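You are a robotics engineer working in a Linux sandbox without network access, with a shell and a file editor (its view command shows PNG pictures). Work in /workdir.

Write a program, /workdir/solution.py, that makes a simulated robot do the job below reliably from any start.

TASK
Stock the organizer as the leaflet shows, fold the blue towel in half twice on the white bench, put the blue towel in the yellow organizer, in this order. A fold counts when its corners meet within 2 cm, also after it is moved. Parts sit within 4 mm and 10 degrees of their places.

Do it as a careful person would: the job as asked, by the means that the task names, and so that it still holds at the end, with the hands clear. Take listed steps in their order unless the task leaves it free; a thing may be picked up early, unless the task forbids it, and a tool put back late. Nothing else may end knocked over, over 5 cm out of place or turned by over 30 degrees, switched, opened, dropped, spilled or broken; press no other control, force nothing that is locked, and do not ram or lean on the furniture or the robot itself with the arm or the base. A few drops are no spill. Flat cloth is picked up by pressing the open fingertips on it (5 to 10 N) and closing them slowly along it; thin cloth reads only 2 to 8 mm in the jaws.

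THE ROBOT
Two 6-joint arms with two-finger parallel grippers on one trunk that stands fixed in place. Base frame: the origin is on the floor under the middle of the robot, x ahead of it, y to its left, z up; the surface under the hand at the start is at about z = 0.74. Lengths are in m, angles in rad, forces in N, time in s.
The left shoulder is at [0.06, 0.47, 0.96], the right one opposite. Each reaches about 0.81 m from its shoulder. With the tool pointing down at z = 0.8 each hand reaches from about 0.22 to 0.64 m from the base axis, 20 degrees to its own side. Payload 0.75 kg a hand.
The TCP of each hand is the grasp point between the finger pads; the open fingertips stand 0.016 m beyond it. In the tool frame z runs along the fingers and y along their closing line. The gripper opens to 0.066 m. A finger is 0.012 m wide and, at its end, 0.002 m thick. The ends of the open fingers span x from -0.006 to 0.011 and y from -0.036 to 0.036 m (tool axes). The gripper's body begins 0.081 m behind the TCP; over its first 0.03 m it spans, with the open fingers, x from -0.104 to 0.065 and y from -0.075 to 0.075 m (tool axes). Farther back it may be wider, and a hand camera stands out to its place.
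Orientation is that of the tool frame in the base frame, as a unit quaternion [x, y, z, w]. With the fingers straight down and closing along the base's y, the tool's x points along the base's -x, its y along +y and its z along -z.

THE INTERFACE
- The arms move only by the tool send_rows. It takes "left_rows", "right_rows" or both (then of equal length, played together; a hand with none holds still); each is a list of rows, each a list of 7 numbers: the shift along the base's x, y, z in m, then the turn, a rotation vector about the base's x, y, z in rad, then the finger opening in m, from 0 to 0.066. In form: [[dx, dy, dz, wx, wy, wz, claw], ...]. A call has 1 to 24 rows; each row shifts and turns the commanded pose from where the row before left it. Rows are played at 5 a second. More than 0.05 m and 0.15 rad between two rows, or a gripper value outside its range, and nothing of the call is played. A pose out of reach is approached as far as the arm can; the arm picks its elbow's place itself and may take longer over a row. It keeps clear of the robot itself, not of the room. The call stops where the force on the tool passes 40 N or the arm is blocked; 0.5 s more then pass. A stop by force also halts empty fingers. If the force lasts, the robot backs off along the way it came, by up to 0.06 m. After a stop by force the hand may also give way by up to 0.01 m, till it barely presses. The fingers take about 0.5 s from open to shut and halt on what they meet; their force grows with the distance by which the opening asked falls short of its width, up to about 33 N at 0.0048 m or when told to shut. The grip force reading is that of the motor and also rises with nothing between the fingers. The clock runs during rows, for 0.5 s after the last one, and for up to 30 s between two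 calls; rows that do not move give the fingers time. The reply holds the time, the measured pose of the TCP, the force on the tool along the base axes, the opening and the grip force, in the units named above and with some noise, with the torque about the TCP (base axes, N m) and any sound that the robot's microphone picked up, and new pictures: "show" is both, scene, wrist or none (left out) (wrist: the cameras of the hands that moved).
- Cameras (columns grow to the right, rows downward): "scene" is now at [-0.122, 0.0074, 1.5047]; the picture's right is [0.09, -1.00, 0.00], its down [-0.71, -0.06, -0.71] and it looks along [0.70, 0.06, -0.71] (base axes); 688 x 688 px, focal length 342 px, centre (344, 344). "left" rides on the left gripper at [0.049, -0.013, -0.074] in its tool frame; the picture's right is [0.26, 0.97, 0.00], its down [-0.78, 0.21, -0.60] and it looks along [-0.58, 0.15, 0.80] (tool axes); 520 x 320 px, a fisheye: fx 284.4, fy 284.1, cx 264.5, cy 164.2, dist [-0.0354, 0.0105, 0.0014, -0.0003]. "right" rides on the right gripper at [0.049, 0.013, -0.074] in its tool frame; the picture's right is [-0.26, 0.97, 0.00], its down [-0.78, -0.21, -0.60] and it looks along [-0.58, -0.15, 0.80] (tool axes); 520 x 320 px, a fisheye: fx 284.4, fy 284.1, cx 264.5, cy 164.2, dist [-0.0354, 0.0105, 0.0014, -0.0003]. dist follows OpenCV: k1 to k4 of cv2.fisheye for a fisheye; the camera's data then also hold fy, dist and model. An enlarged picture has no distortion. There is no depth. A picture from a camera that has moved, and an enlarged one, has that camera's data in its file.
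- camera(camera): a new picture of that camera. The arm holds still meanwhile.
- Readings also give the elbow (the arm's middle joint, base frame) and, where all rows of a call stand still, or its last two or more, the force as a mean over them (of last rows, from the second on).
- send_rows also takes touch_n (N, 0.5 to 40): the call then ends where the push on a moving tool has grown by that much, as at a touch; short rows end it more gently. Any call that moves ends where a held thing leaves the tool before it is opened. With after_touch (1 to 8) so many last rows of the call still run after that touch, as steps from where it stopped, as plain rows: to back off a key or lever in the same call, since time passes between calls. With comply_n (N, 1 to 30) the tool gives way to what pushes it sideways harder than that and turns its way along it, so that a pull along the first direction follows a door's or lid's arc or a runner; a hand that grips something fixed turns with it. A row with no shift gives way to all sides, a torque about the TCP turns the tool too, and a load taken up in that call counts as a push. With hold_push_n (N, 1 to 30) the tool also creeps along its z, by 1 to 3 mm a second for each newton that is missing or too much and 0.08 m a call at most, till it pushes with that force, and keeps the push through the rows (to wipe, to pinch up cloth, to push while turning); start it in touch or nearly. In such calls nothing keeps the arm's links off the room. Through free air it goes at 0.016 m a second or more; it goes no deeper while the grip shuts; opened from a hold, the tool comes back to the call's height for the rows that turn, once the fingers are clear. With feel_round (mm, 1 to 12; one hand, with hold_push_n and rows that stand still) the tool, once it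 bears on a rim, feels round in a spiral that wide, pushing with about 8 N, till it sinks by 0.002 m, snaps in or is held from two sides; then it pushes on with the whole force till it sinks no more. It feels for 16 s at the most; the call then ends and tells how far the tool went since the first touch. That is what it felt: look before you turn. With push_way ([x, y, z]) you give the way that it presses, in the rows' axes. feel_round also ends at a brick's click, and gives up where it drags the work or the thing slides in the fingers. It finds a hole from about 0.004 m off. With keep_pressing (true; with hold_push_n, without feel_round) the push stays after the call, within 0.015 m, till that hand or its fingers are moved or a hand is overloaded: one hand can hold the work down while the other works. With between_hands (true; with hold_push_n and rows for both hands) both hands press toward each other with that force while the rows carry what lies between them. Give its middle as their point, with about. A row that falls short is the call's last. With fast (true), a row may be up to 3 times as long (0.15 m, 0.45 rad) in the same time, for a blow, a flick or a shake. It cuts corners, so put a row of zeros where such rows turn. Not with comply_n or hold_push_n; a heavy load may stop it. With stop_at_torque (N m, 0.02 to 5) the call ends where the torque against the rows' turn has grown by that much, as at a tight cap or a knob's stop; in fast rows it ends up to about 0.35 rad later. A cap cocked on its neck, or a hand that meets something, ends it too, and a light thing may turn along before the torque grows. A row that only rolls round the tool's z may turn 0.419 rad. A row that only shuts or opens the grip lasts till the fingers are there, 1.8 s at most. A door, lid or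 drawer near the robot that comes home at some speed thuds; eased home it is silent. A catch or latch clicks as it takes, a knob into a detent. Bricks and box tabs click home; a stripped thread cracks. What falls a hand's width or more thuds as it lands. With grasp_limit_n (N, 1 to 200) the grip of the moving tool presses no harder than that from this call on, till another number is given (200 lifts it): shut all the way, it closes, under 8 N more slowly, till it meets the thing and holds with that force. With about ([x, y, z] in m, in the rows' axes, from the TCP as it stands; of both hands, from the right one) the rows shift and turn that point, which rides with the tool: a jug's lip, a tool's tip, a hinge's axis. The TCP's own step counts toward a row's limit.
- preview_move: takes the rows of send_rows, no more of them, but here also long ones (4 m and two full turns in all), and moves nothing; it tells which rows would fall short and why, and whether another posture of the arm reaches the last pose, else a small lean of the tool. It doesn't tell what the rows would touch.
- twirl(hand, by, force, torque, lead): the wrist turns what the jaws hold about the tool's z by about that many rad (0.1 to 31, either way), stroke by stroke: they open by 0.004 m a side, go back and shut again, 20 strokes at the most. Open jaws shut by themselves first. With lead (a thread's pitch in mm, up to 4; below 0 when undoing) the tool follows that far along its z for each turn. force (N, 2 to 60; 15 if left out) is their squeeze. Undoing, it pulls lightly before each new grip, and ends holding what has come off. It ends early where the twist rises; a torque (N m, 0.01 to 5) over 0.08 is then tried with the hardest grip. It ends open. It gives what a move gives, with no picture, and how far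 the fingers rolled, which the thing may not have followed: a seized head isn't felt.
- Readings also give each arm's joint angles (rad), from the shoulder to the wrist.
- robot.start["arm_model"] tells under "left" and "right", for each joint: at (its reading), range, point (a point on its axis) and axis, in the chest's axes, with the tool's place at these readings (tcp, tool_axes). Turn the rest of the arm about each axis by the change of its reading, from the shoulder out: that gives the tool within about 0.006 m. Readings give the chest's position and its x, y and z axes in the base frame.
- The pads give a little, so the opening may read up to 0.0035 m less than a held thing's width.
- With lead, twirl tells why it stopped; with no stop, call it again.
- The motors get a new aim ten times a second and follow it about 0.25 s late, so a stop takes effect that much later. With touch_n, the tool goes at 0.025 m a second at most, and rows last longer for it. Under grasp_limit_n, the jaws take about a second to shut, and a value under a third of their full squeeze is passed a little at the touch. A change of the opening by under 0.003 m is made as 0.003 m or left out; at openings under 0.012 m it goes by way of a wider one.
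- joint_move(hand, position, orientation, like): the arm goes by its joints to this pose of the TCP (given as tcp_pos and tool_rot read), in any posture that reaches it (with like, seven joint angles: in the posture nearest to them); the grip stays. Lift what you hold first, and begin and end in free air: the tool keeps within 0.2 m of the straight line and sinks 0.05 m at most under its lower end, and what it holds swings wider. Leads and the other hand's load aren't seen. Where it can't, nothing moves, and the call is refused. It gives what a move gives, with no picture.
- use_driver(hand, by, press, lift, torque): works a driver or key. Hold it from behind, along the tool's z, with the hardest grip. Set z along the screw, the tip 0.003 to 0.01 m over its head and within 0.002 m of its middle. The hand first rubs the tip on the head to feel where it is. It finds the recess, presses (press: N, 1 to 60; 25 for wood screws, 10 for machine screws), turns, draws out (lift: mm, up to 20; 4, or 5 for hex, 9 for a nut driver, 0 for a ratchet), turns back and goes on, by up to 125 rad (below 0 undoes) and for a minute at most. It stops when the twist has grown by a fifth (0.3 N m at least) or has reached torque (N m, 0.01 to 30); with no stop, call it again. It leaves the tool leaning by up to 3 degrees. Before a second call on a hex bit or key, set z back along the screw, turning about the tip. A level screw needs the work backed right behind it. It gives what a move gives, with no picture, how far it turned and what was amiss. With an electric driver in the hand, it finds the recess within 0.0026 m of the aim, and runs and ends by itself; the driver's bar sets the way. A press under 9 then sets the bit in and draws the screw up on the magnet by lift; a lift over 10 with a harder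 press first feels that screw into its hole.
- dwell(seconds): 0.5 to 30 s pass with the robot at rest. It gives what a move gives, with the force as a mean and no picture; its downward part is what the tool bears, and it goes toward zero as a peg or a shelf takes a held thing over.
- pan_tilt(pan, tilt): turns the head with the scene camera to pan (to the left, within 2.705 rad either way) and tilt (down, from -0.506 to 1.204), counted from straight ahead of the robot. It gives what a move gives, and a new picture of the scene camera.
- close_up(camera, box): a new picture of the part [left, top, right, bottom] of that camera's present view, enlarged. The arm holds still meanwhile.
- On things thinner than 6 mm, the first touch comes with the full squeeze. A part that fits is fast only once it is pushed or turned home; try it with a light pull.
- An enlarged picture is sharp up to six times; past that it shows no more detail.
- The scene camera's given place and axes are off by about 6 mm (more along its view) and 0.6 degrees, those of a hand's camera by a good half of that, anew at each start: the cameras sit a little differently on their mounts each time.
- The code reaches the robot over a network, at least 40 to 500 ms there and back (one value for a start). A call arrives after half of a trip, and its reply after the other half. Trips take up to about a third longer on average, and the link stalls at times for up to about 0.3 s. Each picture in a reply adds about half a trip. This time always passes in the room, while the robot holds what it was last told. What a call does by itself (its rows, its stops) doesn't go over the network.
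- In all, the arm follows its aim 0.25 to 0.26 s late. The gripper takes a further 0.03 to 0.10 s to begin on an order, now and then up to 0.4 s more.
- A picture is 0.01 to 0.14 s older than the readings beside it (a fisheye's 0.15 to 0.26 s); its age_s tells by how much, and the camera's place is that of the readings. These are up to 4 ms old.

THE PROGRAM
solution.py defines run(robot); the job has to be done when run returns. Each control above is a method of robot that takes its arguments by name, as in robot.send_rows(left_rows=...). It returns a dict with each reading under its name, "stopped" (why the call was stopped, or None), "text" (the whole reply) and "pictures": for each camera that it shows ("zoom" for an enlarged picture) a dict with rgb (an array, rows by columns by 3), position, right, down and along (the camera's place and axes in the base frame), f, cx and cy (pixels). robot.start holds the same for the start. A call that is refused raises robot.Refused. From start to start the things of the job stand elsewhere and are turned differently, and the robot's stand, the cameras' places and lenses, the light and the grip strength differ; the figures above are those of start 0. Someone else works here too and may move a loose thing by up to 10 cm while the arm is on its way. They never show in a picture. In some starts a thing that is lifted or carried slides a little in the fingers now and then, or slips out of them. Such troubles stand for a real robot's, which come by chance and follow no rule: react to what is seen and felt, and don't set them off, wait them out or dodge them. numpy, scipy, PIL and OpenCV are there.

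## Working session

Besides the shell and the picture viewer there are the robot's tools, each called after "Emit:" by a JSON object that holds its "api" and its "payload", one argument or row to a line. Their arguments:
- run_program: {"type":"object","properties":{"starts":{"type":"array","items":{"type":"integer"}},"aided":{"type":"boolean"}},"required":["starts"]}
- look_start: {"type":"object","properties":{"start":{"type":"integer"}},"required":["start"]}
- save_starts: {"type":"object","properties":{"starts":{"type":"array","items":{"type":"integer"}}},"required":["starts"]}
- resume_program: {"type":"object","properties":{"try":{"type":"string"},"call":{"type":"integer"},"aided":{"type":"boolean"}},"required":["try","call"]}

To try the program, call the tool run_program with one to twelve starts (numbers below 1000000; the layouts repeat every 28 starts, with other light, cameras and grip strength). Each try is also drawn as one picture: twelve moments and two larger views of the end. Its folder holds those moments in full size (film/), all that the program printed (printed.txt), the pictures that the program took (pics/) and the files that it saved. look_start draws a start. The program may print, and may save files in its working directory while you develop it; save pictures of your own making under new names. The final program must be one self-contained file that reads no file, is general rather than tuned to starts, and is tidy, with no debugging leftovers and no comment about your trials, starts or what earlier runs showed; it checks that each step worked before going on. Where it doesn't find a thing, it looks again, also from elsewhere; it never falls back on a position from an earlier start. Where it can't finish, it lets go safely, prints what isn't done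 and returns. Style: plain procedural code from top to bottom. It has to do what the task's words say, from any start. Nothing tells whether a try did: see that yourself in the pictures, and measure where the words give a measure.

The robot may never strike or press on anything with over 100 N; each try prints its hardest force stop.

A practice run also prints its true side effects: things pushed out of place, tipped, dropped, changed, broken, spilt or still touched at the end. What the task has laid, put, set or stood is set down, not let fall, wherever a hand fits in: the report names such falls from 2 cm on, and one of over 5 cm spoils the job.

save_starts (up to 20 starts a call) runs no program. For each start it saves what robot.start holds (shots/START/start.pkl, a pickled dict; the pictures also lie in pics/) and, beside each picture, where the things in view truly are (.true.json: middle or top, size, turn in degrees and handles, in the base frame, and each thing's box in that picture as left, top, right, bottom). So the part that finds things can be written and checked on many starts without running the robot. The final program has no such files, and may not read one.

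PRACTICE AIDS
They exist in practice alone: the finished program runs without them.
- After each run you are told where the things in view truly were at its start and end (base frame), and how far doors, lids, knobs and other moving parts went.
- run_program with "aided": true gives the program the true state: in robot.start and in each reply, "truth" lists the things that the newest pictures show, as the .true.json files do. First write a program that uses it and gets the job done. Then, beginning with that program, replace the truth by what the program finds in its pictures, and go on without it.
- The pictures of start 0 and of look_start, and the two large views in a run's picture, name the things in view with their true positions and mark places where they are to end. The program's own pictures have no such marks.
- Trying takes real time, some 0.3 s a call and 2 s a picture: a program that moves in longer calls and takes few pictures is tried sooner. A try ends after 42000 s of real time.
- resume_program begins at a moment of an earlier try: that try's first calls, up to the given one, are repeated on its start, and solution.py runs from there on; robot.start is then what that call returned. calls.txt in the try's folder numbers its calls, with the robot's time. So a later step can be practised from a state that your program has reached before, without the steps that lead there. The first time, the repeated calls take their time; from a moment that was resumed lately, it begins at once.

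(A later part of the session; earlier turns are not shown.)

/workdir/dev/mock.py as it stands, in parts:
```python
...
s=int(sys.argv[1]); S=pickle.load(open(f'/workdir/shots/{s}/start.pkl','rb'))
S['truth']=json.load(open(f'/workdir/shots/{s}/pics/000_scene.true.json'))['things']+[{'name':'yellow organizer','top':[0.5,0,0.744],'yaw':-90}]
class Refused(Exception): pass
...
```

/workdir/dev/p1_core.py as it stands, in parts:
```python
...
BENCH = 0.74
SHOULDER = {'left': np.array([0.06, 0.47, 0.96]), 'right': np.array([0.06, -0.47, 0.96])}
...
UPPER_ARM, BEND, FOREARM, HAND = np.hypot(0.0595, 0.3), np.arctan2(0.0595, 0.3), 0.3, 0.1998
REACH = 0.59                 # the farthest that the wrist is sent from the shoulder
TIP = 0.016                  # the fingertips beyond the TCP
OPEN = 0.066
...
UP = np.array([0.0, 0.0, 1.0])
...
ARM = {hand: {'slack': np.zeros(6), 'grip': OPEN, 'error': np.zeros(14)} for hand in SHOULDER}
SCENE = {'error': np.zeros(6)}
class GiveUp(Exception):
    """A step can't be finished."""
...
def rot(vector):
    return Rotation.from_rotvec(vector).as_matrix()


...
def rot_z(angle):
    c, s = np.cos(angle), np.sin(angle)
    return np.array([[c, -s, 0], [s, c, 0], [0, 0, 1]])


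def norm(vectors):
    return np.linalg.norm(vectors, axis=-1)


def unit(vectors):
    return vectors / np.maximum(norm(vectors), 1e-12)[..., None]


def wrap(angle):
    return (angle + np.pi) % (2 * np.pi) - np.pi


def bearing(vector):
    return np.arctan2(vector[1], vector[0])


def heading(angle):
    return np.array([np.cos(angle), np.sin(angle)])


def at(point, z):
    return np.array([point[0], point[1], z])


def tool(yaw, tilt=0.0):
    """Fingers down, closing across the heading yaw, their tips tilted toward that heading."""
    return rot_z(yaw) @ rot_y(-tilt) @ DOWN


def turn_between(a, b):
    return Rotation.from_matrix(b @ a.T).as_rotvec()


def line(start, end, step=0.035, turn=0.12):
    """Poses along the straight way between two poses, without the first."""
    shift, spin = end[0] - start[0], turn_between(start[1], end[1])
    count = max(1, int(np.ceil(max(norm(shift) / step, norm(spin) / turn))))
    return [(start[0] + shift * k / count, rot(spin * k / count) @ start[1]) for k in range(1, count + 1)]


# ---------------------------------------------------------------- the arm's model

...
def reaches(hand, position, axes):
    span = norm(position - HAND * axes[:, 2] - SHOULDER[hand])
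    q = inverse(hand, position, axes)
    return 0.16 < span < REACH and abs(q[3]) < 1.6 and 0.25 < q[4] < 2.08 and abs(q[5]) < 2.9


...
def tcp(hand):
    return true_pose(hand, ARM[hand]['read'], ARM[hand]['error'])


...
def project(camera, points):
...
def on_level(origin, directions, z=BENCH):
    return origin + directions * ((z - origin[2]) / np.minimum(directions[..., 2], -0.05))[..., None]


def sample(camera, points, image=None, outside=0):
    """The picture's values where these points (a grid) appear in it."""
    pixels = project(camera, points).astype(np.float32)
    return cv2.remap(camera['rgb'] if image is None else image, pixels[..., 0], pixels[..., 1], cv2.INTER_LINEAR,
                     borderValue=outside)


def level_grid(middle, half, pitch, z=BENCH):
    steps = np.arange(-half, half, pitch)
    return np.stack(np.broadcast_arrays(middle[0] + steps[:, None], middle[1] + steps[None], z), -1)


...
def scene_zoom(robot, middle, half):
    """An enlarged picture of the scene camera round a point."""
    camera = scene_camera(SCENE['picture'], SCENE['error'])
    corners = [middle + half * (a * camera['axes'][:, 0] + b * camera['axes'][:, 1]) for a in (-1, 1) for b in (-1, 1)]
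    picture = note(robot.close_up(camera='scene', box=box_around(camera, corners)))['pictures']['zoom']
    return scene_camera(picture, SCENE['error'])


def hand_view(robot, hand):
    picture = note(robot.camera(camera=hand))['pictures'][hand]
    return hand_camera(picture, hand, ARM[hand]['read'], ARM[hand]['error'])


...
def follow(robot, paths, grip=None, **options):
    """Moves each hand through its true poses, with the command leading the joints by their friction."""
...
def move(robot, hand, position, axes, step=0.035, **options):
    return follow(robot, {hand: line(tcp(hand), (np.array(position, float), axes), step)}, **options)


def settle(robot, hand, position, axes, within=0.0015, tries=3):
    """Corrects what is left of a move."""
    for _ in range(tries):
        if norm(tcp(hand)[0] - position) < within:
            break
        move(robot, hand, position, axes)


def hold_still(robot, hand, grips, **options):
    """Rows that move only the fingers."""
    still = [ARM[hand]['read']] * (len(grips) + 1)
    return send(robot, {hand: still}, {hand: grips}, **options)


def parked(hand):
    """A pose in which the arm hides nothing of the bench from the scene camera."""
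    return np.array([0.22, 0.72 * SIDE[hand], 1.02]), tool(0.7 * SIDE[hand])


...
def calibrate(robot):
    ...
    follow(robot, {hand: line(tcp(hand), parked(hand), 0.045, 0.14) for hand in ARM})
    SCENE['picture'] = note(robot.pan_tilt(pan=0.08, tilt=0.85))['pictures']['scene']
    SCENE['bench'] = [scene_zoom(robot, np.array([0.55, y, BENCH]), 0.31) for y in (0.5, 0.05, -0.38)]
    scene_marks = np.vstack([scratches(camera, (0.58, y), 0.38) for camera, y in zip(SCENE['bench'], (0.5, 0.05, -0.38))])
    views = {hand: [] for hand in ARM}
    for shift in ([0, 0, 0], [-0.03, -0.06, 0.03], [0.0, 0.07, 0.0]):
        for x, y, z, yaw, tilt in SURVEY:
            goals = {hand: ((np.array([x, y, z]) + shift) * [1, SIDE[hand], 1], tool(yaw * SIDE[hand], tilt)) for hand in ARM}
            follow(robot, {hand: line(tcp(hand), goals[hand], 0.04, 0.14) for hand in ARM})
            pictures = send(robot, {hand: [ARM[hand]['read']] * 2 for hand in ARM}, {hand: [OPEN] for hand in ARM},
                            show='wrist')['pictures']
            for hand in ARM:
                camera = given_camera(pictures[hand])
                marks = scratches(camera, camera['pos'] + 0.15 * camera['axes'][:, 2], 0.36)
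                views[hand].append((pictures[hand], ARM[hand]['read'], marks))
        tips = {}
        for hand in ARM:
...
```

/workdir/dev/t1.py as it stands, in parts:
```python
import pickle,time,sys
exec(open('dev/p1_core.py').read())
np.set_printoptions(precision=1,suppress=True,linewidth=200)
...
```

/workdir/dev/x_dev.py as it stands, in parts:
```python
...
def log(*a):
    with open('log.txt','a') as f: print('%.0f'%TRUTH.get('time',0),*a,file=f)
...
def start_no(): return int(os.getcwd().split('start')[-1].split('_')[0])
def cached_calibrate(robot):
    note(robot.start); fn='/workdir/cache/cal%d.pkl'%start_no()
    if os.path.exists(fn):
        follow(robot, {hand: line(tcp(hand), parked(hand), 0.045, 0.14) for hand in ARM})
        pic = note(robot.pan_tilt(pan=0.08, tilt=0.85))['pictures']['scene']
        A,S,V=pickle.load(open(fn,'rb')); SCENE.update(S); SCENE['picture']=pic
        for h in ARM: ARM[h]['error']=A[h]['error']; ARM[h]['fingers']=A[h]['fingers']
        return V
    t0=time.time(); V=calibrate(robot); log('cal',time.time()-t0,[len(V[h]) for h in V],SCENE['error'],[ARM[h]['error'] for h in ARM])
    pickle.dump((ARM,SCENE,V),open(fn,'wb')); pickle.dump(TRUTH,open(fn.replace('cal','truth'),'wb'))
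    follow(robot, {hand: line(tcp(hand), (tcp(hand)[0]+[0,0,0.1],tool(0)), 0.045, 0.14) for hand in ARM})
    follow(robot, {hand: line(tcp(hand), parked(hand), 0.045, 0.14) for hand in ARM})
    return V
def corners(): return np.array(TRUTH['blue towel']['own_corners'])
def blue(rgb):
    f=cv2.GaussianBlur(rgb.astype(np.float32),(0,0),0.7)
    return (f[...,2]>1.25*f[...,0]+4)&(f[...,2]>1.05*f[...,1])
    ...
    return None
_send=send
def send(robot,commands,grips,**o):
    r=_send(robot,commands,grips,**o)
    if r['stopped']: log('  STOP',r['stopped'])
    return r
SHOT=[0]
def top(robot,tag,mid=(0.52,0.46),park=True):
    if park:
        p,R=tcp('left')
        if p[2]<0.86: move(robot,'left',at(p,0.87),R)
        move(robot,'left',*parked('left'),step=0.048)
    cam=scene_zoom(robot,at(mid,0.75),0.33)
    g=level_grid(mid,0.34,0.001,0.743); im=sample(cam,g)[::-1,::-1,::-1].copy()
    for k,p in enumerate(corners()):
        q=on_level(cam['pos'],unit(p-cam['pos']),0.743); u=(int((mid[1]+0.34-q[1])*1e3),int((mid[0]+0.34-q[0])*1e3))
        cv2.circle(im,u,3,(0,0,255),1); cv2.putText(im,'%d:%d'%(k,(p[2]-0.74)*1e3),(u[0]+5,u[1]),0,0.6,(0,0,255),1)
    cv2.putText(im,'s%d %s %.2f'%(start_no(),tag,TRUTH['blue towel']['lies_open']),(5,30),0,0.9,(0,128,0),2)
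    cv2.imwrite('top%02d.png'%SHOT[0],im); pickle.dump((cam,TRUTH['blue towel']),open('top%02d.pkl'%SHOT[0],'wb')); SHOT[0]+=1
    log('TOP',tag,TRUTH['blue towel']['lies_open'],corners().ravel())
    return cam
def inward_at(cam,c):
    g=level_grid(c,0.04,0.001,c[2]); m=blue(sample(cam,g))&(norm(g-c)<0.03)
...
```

View /workdir/view/a.png

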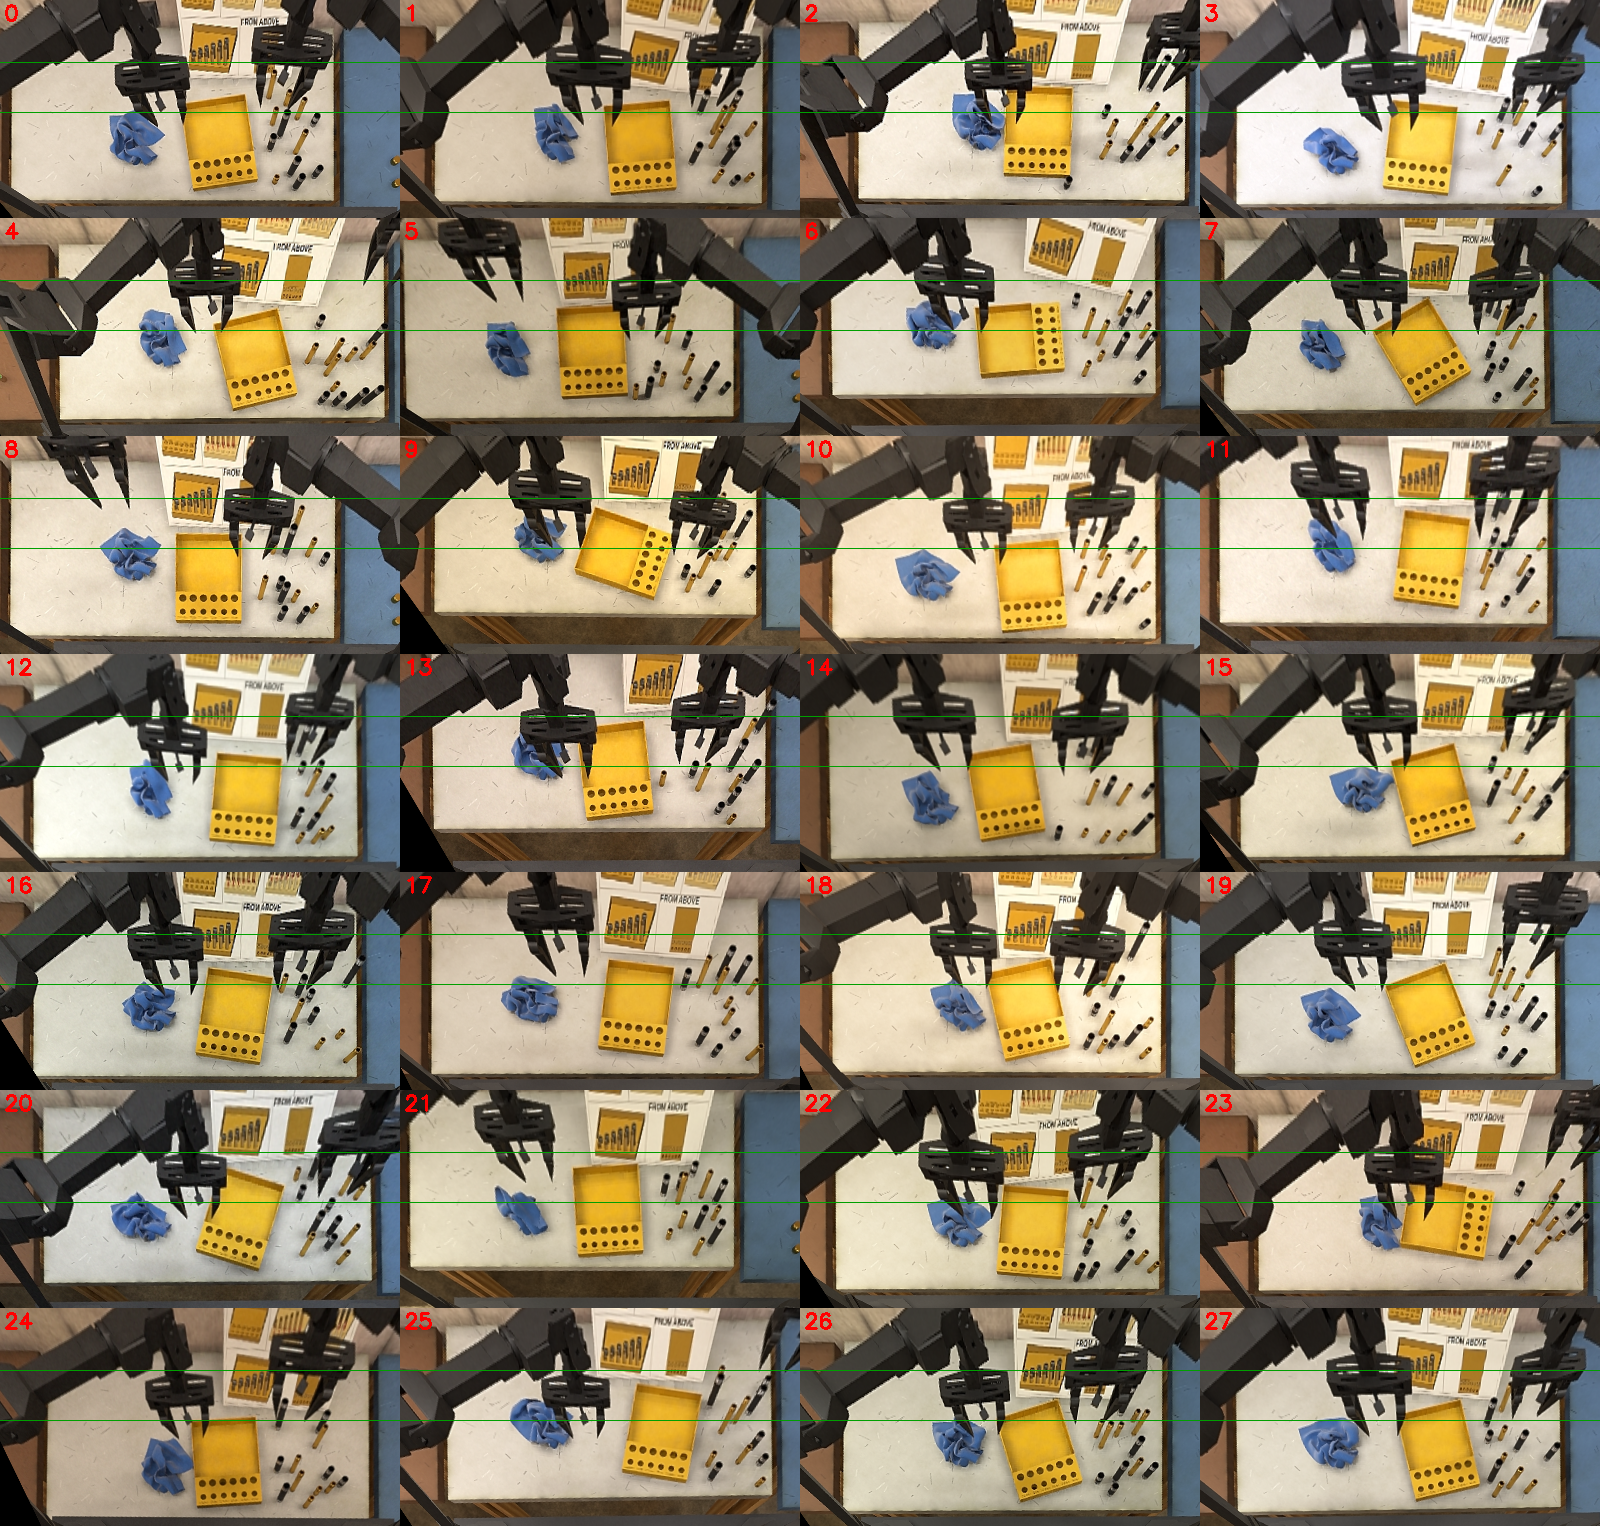

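```bash
cd /workdir; python3 - <<'E'
s=open('dev/p1_core.py').read()
old=s[s.index('def line(start'):s.index('# ---------------------------------------------------------------- the arm\'s model')]
new='''def yaw_of(hand, pose):
    """The hand's yaw, counted so that it lies within the wrist's range round the arm's own bearing."""
    outward = bearing(pose[0] - HAND * pose[1][:, 2] - SHOULDER[hand])
    return outward + wrap(bearing(pose[1][:, 1]) - np.pi / 2 - outward)


def line(hand, start, end, step=0.035, turn=0.13):
    """Poses along the straight way between two poses, without the first."""
    shift, swing = end[0] - start[0], yaw_of(hand, end) - yaw_of(hand, start)
    lean = turn_between(start[1], rot_z(-swing) @ end[1])
    count = max(1, int(np.ceil(max(norm(shift) / step, np.hypot(swing, norm(lean)) / turn))))
    return [(start[0] + shift * t, rot_z(swing * t) @ rot(lean * t) @ start[1]) for t in np.arange(1, count + 1) / count]


'''
s=s.replace(old,new)
s=s.replace("line(tcp(hand), (np.array(position, float), axes), step)","line(hand, tcp(hand), (np.array(position, float), axes), step)").replace("line(tcp(hand), parked(hand), 0.045, 0.14)","line(hand, tcp(hand), parked(hand), 0.045)").replace("line(tcp(hand), goals[hand], 0.04, 0.14)","line(hand, tcp(hand), goals[hand], 0.04)")
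s=s.replace('''def settle(''','''def move_through(robot, hand, poses, step=0.035, **options):
    path = [tcp(hand)]
    for pose in poses:
        path += line(hand, path[-1], pose, step)
    return follow(robot, {hand: path[1:]}, **options)


def settle(''')
open('dev/p1_core.py','w').write(s)
x=open('dev/x_dev.py').read()
x=x[:x.index('def blue(')]
x=x.replace("line(tcp(hand), parked(hand), 0.045, 0.14)","line(hand, tcp(hand), parked(hand), 0.045)").replace("line(tcp(hand), (tcp(hand)[0]+[0,0,0.1],tool(0)), 0.045, 0.14)","line(hand, tcp(hand), (tcp(hand)[0]+[0,0,0.1],tool(0)), 0.045)")
x+='''
_send=send
def send(robot,commands,grips,**o):
    r=_send(robot,commands,grips,**o)
    if r['stopped']: log('  STOP',r['stopped'][:90])
    return r
SHOT=[0]
def snap(cam,tag,arrows=(),mid=(0.54,0.48),half=0.34):
    g=level_grid(mid,half,0.001,0.743); im=sample(cam,g)[::-1,::-1,::-1].copy()
    px=lambda q:(int((mid[1]+half-q[1])*1e3),int((mid[0]+half-q[0])*1e3))
    for k,p in enumerate(corners()):
        u=px(on_level(cam['pos'],unit(p-cam['pos']),0.743))
        cv2.circle(im,u,3,(0,0,255),1); cv2.putText(im,'%d:%d'%(k,round((p[2]-0.74)*1e3)),(u[0]+5,u[1]),0,0.7,(0,0,255),2)
    for a,b in arrows: cv2.arrowedLine(im,px(a),px(b),(0,160,0),2,tipLength=0.08)
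    cv2.putText(im,'s%d.%d %s %.2f'%(start_no(),SHOT[0],tag,TRUTH['blue towel']['lies_open']),(5,36),0,1.2,(0,100,0),3)
    cv2.imwrite('top%02d.png'%SHOT[0],im); pickle.dump((cam,TRUTH['blue towel']),open('top%02d.pkl'%SHOT[0],'wb')); SHOT[0]+=1
    log('TOP',SHOT[0]-1,tag,TRUTH['blue towel']['lies_open'],corners().ravel())
def truth_box():
    o=TRUTH['yellow organizer']; a=np.radians(o['yaw']+90)
    return {'middle':np.array(o['centre'][:2]),'yaw':a}
'''
open('dev/x_dev.py','w').write(x)
E
cat > dev/p4_towel.py <<'E'


# ---------------------------------------------------------------- seeing the towel

TOWEL = np.array([0.33, 0.295])
CLOTH = BENCH + 0.002
ROOM = {}


def is_blue(rgb):
    colour = cv2.GaussianBlur(rgb.astype(np.float32), (0, 0), 0.7)
    return (colour[..., 2] > 1.25 * colour[..., 0] + 4) & (colour[..., 2] > 1.05 * colour[..., 1])


def organizer_gap(points, organizer):
    local = (points - organizer['middle']) @ rot_z(organizer['yaw'])[:2, :2]
    outside = np.abs(local) - [0.165, 0.128]
    return norm(np.maximum(outside, 0)) + np.minimum(outside.max(-1), 0)


def survey_room(organizer):
    """Finds the bench's near and left edges."""
    grid = level_grid((0.55, 0.55), 0.42, 0.004)
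    colour = sample(SCENE['bench'][0], grid).astype(np.float32) + 1
    grey = colour.mean(2)
    pale = (np.ptp(colour, axis=2) < 0.33 * colour.max(2)) & (grey > 20)
    white = pale & (grey > 0.72 * np.percentile(grey[pale], 70)) | is_blue(colour)
    seen = grey > 1
    rows = white[:, 30:110].sum(1) > 0.5 * seen[:, 30:110].sum(1)
    columns = white[70:150].sum(0) > 0.5 * seen[70:150].sum(0)
    ROOM['near'] = grid[np.flatnonzero(~rows[:90]).max(initial=0) + 1, 0, 0]
    ROOM['left'] = grid[0, 80 + np.flatnonzero(~columns[80:]).min(initial=len(columns) - 81), 1]
    ROOM['organizer'] = organizer
    ROOM['right'] = organizer['middle'][1] + np.abs(rot_z(organizer['yaw'])[1, :2]) @ [0.165, 0.128]


def room_at(points):
    """How far points are inside the free part of the bench."""
    x, y = points[..., 0], points[..., 1]
    leaflet = np.maximum(y - ROOM['right'] - 0.05, 0.62 - x)
    return np.min([x - ROOM['near'], ROOM['left'] - y, organizer_gap(points, ROOM['organizer']), leaflet], axis=0)


def towel_outline(camera):
    """The outline of the towel on the bench, counterclockwise in steps of 2 mm."""
    grid = level_grid((0.55, 0.42), 0.48, 0.001, CLOTH)
    blue = cv2.morphologyEx(is_blue(sample(camera, grid)).astype(np.uint8), cv2.MORPH_CLOSE, np.ones((3, 3)))
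    contours = cv2.findContours(blue, cv2.RETR_EXTERNAL, cv2.CHAIN_APPROX_NONE)[0]
    contour = max(contours, key=cv2.contourArea, default=None)
    if contour is None or cv2.contourArea(contour) < 4000:
        return None
    points = grid[contour[:, 0, 1], contour[:, 0, 0], :2]
    points = (np.roll(points, 1, 0) + points + np.roll(points, -1, 0)) / 3
    if area_of(points) < 0:
        points = points[::-1]
    along = np.r_[0, np.cumsum(norm(np.diff(points, axis=0)))]
    return np.column_stack([np.interp(np.arange(0, along[-1], 0.002), along, points[:, k]) for k in (0, 1)])


def cross(a, b):
    return a[..., 0] * b[..., 1] - a[..., 1] * b[..., 0]


def area_of(outline):
    return cross(outline, np.roll(outline, -1, 0)).sum() / 2


def centre_of(outline):
    ahead = np.roll(outline, -1, 0)
    return cross(outline, ahead) @ (outline + ahead) / (6 * area_of(outline))


def outline_corners(outline):
    """The points of the outline that can be taken between the fingers, with how much each is like a true corner."""
    ahead, behind = np.roll(outline, -14, 0) - outline, np.roll(outline, 14, 0) - outline
    angles = np.arctan2(cross(ahead, behind), (ahead * behind).sum(1)) % (2 * np.pi)
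    found = []
    for index in np.argsort(angles):
        if angles[index] > 2.45:
            break
        if any(norm(outline[index] - other['point']) < 0.04 for other in found):
            continue
        straight = []
        for way in (1, -1):
            side = outline[(index + way * np.arange(2, 160)) % len(outline)]
            lengths = [n for n in range(8, 158, 6) if np.abs(cross(side[:n] - side[0], unit(side[n] - side[0]))).max() < 0.004]
            straight.append(0.002 * max(lengths, default=4))
        square = np.exp(-((angles[index] - np.pi / 2) / 0.6) ** 2)
        found.append({'point': outline[index], 'inward': unit(unit(ahead[index]) + unit(behind[index])),
                      'angle': angles[index], 'straight': straight,
                      'quality': square * (0.4 + 0.3 * sum(min(length / 0.15, 1) for length in straight))})
    return found


def look_at_towel(robot):
    """Takes the hand out of the way and returns the scene camera's view and the towel's outline."""
    position, axes = tcp('left')
    move_through(robot, 'left', [(at(position, max(position[2], 0.86)), axes), parked('left')], 0.048)
    middle = at(ROOM.get('towel', (0.52, 0.4)), CLOTH)
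    for half in (0.25, 0.36, 0.5):
        camera = scene_zoom(robot, middle, half)
        outline = towel_outline(camera)
        if outline is not None:
            middle = at(centre_of(outline), CLOTH)
            pixels = project(camera, np.column_stack([outline, np.full(len(outline), CLOTH)]))
            if pixels.min() > 4 and (pixels.max(0) < np.subtract(camera['rgb'].shape[1::-1], 5)).all():
                ROOM['towel'] = middle[:2]
                return camera, outline
    raise GiveUp('the towel is not to be seen')


# ---------------------------------------------------------------- handling cloth

def tips_at(point, yaw, lean=0.0):
    """The left hand's pose with its fingertips level and at a point, leaning as little as its reach allows."""
    outward = np.sign(heading(yaw) @ (point - SHOULDER['left'])[:2])
    for tilt in lean + outward * np.arange(0, 0.72, 0.03):
        axes = tool(yaw, tilt)
        position = point - axes @ [0.0025 + 0.006 * np.clip(tilt / 0.1, -1, 1), 0, TIP]
        if reaches('left', position - 0.008 * UP, axes):
            return position, axes
    return None


def within_reach(points, yaws):
    """A quick form of tips_at for many points."""
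    out = points - SHOULDER['left'][:2]
    along = np.abs(out[..., 0] * np.cos(yaws) + out[..., 1] * np.sin(yaws))
    across = np.sqrt(np.maximum(norm(out) ** 2 - along ** 2, 0))
    return (np.hypot(np.maximum(along - 0.125, 0), across) < REACH - 0.015) & (norm(out) > 0.2)


def easy_yaw(point, yaw):
    """Of the two yaws with the same closing line, the one nearer to the arm's own bearing."""
    outward = bearing(point[:2] - SHOULDER['left'][:2])
    return outward + wrap(2 * (yaw - outward)) / 2


def pinch(robot, point, yaw, opening=OPEN, force=7):
    """Presses the open fingertips down round a point and closes them. Tells whether they hold cloth."""
    creep = 0.004 * unit(point - SHOULDER['left'][:2])
    pose = tips_at(at(point - creep, CLOTH), yaw)
    if pose is None:
        return False
    position, axes = pose
    move_through(robot, 'left', [(at(position, 0.84), axes)], 0.048, grip=opening)
    near = (position + 0.008 * UP, axes)
    follow(robot, {'left': line('left', tcp('left'), near, 0.03) + line('left', near, (position - 0.004 * UP, axes), 0.006)})
    hold_still(robot, 'left', [opening] * 3 + list(np.linspace(opening, 0, 6)[1:]) + [0], hold_push_n=force)
    ARM['left']['slack'][1] = 1
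    move(robot, 'left', position + 0.012 * UP, axes, 0.008)
    return ARM['left']['width'] > 0.0008


def let_go(robot, opening=0.03):
    hold_still(robot, 'left', [opening])


def trail(hitch, body, way, lengths):
    """A flat thing is dragged by a point, its middle lying at body from there. Returns its turn and its travel."""
    arm = 1.2 * norm(body)
    before = wrap(bearing(-body) - way)
    after = 2 * np.arctan(np.tan(before / 2) * np.exp(-lengths / arm))
    travel = lengths + arm * np.log(np.cos(before / 2) ** 2 / np.cos(after / 2) ** 2)
    return after - before, travel


def possible_drags(hull, centre, corner):
    """For each drag by this corner that the room allows: its end, the towel's turn and the towel's travel."""
    point, lengths, drags = corner['point'], np.arange(0.04, 0.42, 0.03), []
    grasp = point + 0.024 * corner['inward']
    yaw = easy_yaw(grasp, bearing(corner['inward']))
    if not within_reach(grasp, yaw) or organizer_gap(grasp, ROOM['organizer']) < 0.05 or room_at(grasp) < 0.015:
        return drags
    least = min(room_at(hull).min() - 0.01, 0.0)
    for way in bearing(point - centre) + np.radians(np.arange(-90, 91, 15)):
        turns, travels = trail(grasp, centre - grasp, way, lengths)
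        ends = grasp + lengths[:, None] * heading(way)
        c, s = np.cos(turns)[:, None], np.sin(turns)[:, None]
        x, y = (hull - grasp).T
        hulls = ends[:, None] + np.stack([c * x - s * y, s * x + c * y], -1)
        fine = (room_at(hulls).min(1) > least - 0.02) & (room_at(ends) > 0.035) & within_reach(ends, yaw + turns)
        fine &= organizer_gap(ends, ROOM['organizer']) > 0.075
        for k in range(np.argmin(np.r_[fine, False])):
            drags.append({'grasp': grasp, 'yaw': yaw, 'end': ends[k], 'turn': turns[k], 'travel': travels[k], 'way': way,
                          'hull': hulls[k], 'body': centre - grasp})
    return drags


def carried(drag, points):
    return drag['end'] + (points - drag['grasp']) @ rot_z(drag['turn'])[:2, :2].T


def plan_drag(outline, history):
    """The drag that pulls out the most cloth, also counting the best one that it leaves room for."""
    hull = cv2.convexHull(outline.astype(np.float32))[:, 0]
    hull = cv2.approxPolyDP(hull, 0.006, True)[:, 0].astype(float)
    centre, corners = centre_of(outline), outline_corners(outline)
    for corner in corners:
        out = unit(corner['point'] - centre)
        corner['short'] = max(norm(TOWEL) - np.ptp(hull @ out), 0)
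        stale = sum(weight * max(out @ way, 0) ** 4 for way, weight in history)
        corner['worth'] = corner['quality'] / (1 + 3 * stale)

    def gain(corner, drag):
        return corner['worth'] * min(drag['travel'], 1.6 * corner['short'] + 0.02, 0.28) * (1 - 0.25 * abs(drag['turn']))

    best = (0, None)
    for corner in corners:
        drags = sorted(possible_drags(hull, centre, corner), key=lambda drag: -gain(corner, drag))
        for drag in drags[:12] + drags[12::6]:
            later = [0]
            for other in corners:
                if other is not corner and other['worth'] > 0.3 * max(c['worth'] for c in corners):
                    moved = dict(other, point=carried(drag, other['point']), inward=rot_z(drag['turn'])[:2, :2] @ other['inward'])
                    later += [gain(other, d) for d in possible_drags(drag['hull'], carried(drag, centre), moved)]
            score = gain(corner, drag) + 0.6 * max(later) + 0.1 * min(room_at(drag['hull']).min(), 0)
            if score > best[0]:
                best = (score, drag)
    return best[1]


def drag_towel(robot, drag):
    if not pinch(robot, drag['grasp'], drag['yaw']):
        let_go(robot)
        return False
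    length, path = norm(drag['end'] - drag['grasp']), []
    for gone in np.linspace(0, length, int(length / 0.025) + 2)[1:]:
        turn = trail(drag['grasp'], drag['body'], drag['way'], gone)[0]
        height = CLOTH + min(0.012, 0.004 + 0.2 * (length - gone))
        path.append(tips_at(at(drag['grasp'] + gone * heading(drag['way']), height), drag['yaw'] + turn))
    follow(robot, {'left': [pose for pose in path if pose is not None]})
    let_go(robot)
    ROOM['towel'] = carried(drag, drag['grasp'] + drag['body'])
    return True
E
cat > dev/e3.py <<'E'

def flap_corner(outline):
    C=corners()
    for k in np.argsort(-C[:,2]):
        depth=cv2.pointPolygonTest(outline.astype(np.float32),tuple(map(float,C[k,:2])),True)
        near=min(norm(C[k,:2]-c['point']) for c in outline_corners(outline))
        if C[k,2]>0.7415 and near>0.025: return k
def fold_by_edge(robot,a,b,op,inset,height):
    way=unit(b-a); yaw=easy_yaw((a+b)/2,bearing(way)+np.pi/2); g=a+inset*way
    ok=pinch(robot,g,yaw,op); log(' foldpinch',ok,ARM['left']['width']); hand_view(robot,'left')
    if not ok: let_go(robot); return False
    e=b-inset*way; L=norm(e-g); path=[]
    for t in np.linspace(0,1,int(L/0.02)+4)[1:]:
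        path.append(tips_at(at(g+way*L*(1-np.cos(np.pi*t))/2,CLOTH+0.012+height*np.sin(np.pi*t)),yaw))
    path=[p for p in path if p is not None]; n=len(path)
    follow(robot,{'left':path[:n//2]},show='scene'); follow(robot,{'left':path[n//2:]},show='wrist'); let_go(robot); return True
def run(robot):
    cached_calibrate(robot); s=start_no(); survey_room(truth_box()); log('room',ROOM); history=[]
    for it in range(10):
        cam,outline=look_at_towel(robot); A=area_of(outline); t0=time.time()
        (c,size,ang)=cv2.minAreaRect(outline.astype(np.float32)); log('area',A,size)
        if TRUTH['blue towel']['lies_open']>0.95 and A>0.96*size[0]*size[1]: break
        d=plan_drag(outline,history); log('plan',time.time()-t0,None if d is None else (d['travel'],d['turn']))
        snap(cam,'drag',[] if d is None else [(d['grasp'],d['end'])])
        if d is None: return
        ok=drag_towel(robot,d); log(' drag',ok,ARM['left']['width'])
        M=rot_z(d['turn'] if ok else 0)[:2,:2]
        history=[(M@w,0.55*k) for w,k in history]+[(M@unit(-d['body']),1.0)]
    else:
        cam,outline=look_at_towel(robot); snap(cam,'end'); return
    for n in (0,1):
        box=cv2.boxPoints(cv2.minAreaRect(outline.astype(np.float32))).astype(float); mids=(box+np.roll(box,-1,0))/2
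        opts=[(mids[i],mids[(i+2)%4]) for i in range(4) if all(tips_at(at(p,CLOTH),easy_yaw(p,bearing(mids[i]-mids[(i+2)%4])+np.pi/2)) is not None for p in (mids[i],mids[(i+2)%4]))]
        if n==1: opts=[o for o in opts if norm(o[0]-o[1])>0.24]
        if not opts: snap(cam,'nofold'); return
        a,b=opts[0]; snap(cam,'fold',[(a,b)])
        op,inset,height=[(0.066,0.018,0.07),(0.05,0.012,0.045),(0.066,0.018,0.12)][s%3]
        for t in range(2):
            if fold_by_edge(robot,a,b,op,inset,height): break
        cam,outline=look_at_towel(robot)
    snap(cam,'end')
E
cat > dev/b.sh <<'E'
#!/bin/bash
# b.sh expfile : build solution.py from the parts + dev helpers + experiment
cd /workdir; cat dev/p[0-8]_*.py dev/x_dev.py dev/$1 > solution.py
E
chmod +x dev/b.sh; dev/b.sh e3.py; for s in 0 2 6; do python3 dev/mock.py $s 2>&1 | tail -3; grep "room\|plan" /tmp/mock/999_start$s/log.txt | head -3 | cut -c1-250; done
python3 - <<'E'
import pickle,glob,time,os
exec(open('/workdir/dev/p1_core.py').read()); exec(open('/workdir/dev/p4_towel.py').read())
ims=[]
for s in (0,1,2,3,7):
    A,S,V=pickle.load(open(f'cache/cal{s}.pkl','rb')); SCENE.update(S)
    import json; o=json.load(open(f'shots/{s}/pics/000_scene.true.json'))['things'][0]
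    survey_room({'middle':np.array(o['centre'][:2]),'yaw':np.radians(o['yaw']+90)}); print(s,ROOM['near'],ROOM['left'],ROOM['right'])
    for f in sorted(glob.glob(f'runs/012_start{s}/top0[012].pkl')):
        cam,t=pickle.load(open(f,'rb')); ol=towel_outline(cam); t0=time.time(); d=plan_drag(ol,[])
        mid=(0.54,0.46);half=0.34; im=sample(cam,level_grid(mid,half,0.002,0.743))[::-1,::-1,::-1].copy(); px=lambda q:(int((mid[1]+half-q[1])*500),int((mid[0]+half-q[0])*500))
        for c in outline_corners(ol): cv2.putText(im,'%.1f'%c['quality'],px(c['point']),0,0.4,(0,0,255),1)
        if d: cv2.arrowedLine(im,px(d['grasp']),px(d['end']),(0,160,0),2); cv2.polylines(im,[np.array([px(p) for p in d['hull']])],True,(0,160,0),1)
        cv2.putText(im,'%.1fs'%(time.time()-t0),(4,14),0,0.5,(0,0,0),1); ims.append(im)
cv2.imwrite('view/a.png',np.vstack([np.hstack(ims[i::3]) for i in range(3)]))
E
```

```text
mock ok: calls 97 sim s 183 pics 25
4 room {'near': np.float64(0.2620000000000002), 'left': np.float64(0.8620000000000008), 'organizer': {'middle': array([0.462, 0.026]), 'yaw': np.float64(0.15707963267948966)}, 'right': np.float64(0.17823579432781572)}
5 plan 2.1517624855041504 (np.float64(0.30146209816437874), np.float64(0.4777481158058542))
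22 plan 1.6572744846343994 (np.float64(0.30981287686635056), np.float64(-0.0834109276955772))
mock ok: calls 95 sim s 193 pics 23
4 room {'near': np.float64(0.24200000000000016), 'left': np.float64(0.6660000000000006), 'organizer': {'middle': array([ 0.496, -0.048]), 'yaw': np.float64(-0.03490658503988659)}, 'right': np.float64(0.08568044281435692)}
5 plan 2.6817307472229004 (np.float64(0.30116934974515913), np.float64(0.9615169579780826))
23 plan 1.7056694030761719 (np.float64(0.3040469883851278), np.float64(1.056735564482414))
mock ok: calls 100 sim s 193 pics 28
4 room {'near': np.float64(0.34600000000000025), 'left': np.float64(0.7700000000000007), 'organizer': {'middle': array([0.545, 0.011]), 'yaw': np.float64(1.6406094968746698)}, 'right': np.float64(0.18452689693211904)}
5 plan 1.5577359199523926 (np.float64(0.282778556368065), np.float64(0.9849213737769025))
22 plan 1.0728240013122559 (np.float64(0.2980479326802759), np.float64(-1.6943272894912669))
0 0.2620000000000002 0.8620000000000008 0.17823579432781572
1 0.25000000000000017 0.7580000000000007 0.09189361890910704
2 0.24200000000000016 0.6660000000000006 0.08568044281435692
3 0.2580000000000002 0.7620000000000007 0.17315434907193855
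7 0.2940000000000002 0.8180000000000007 0.20769869685002934
```

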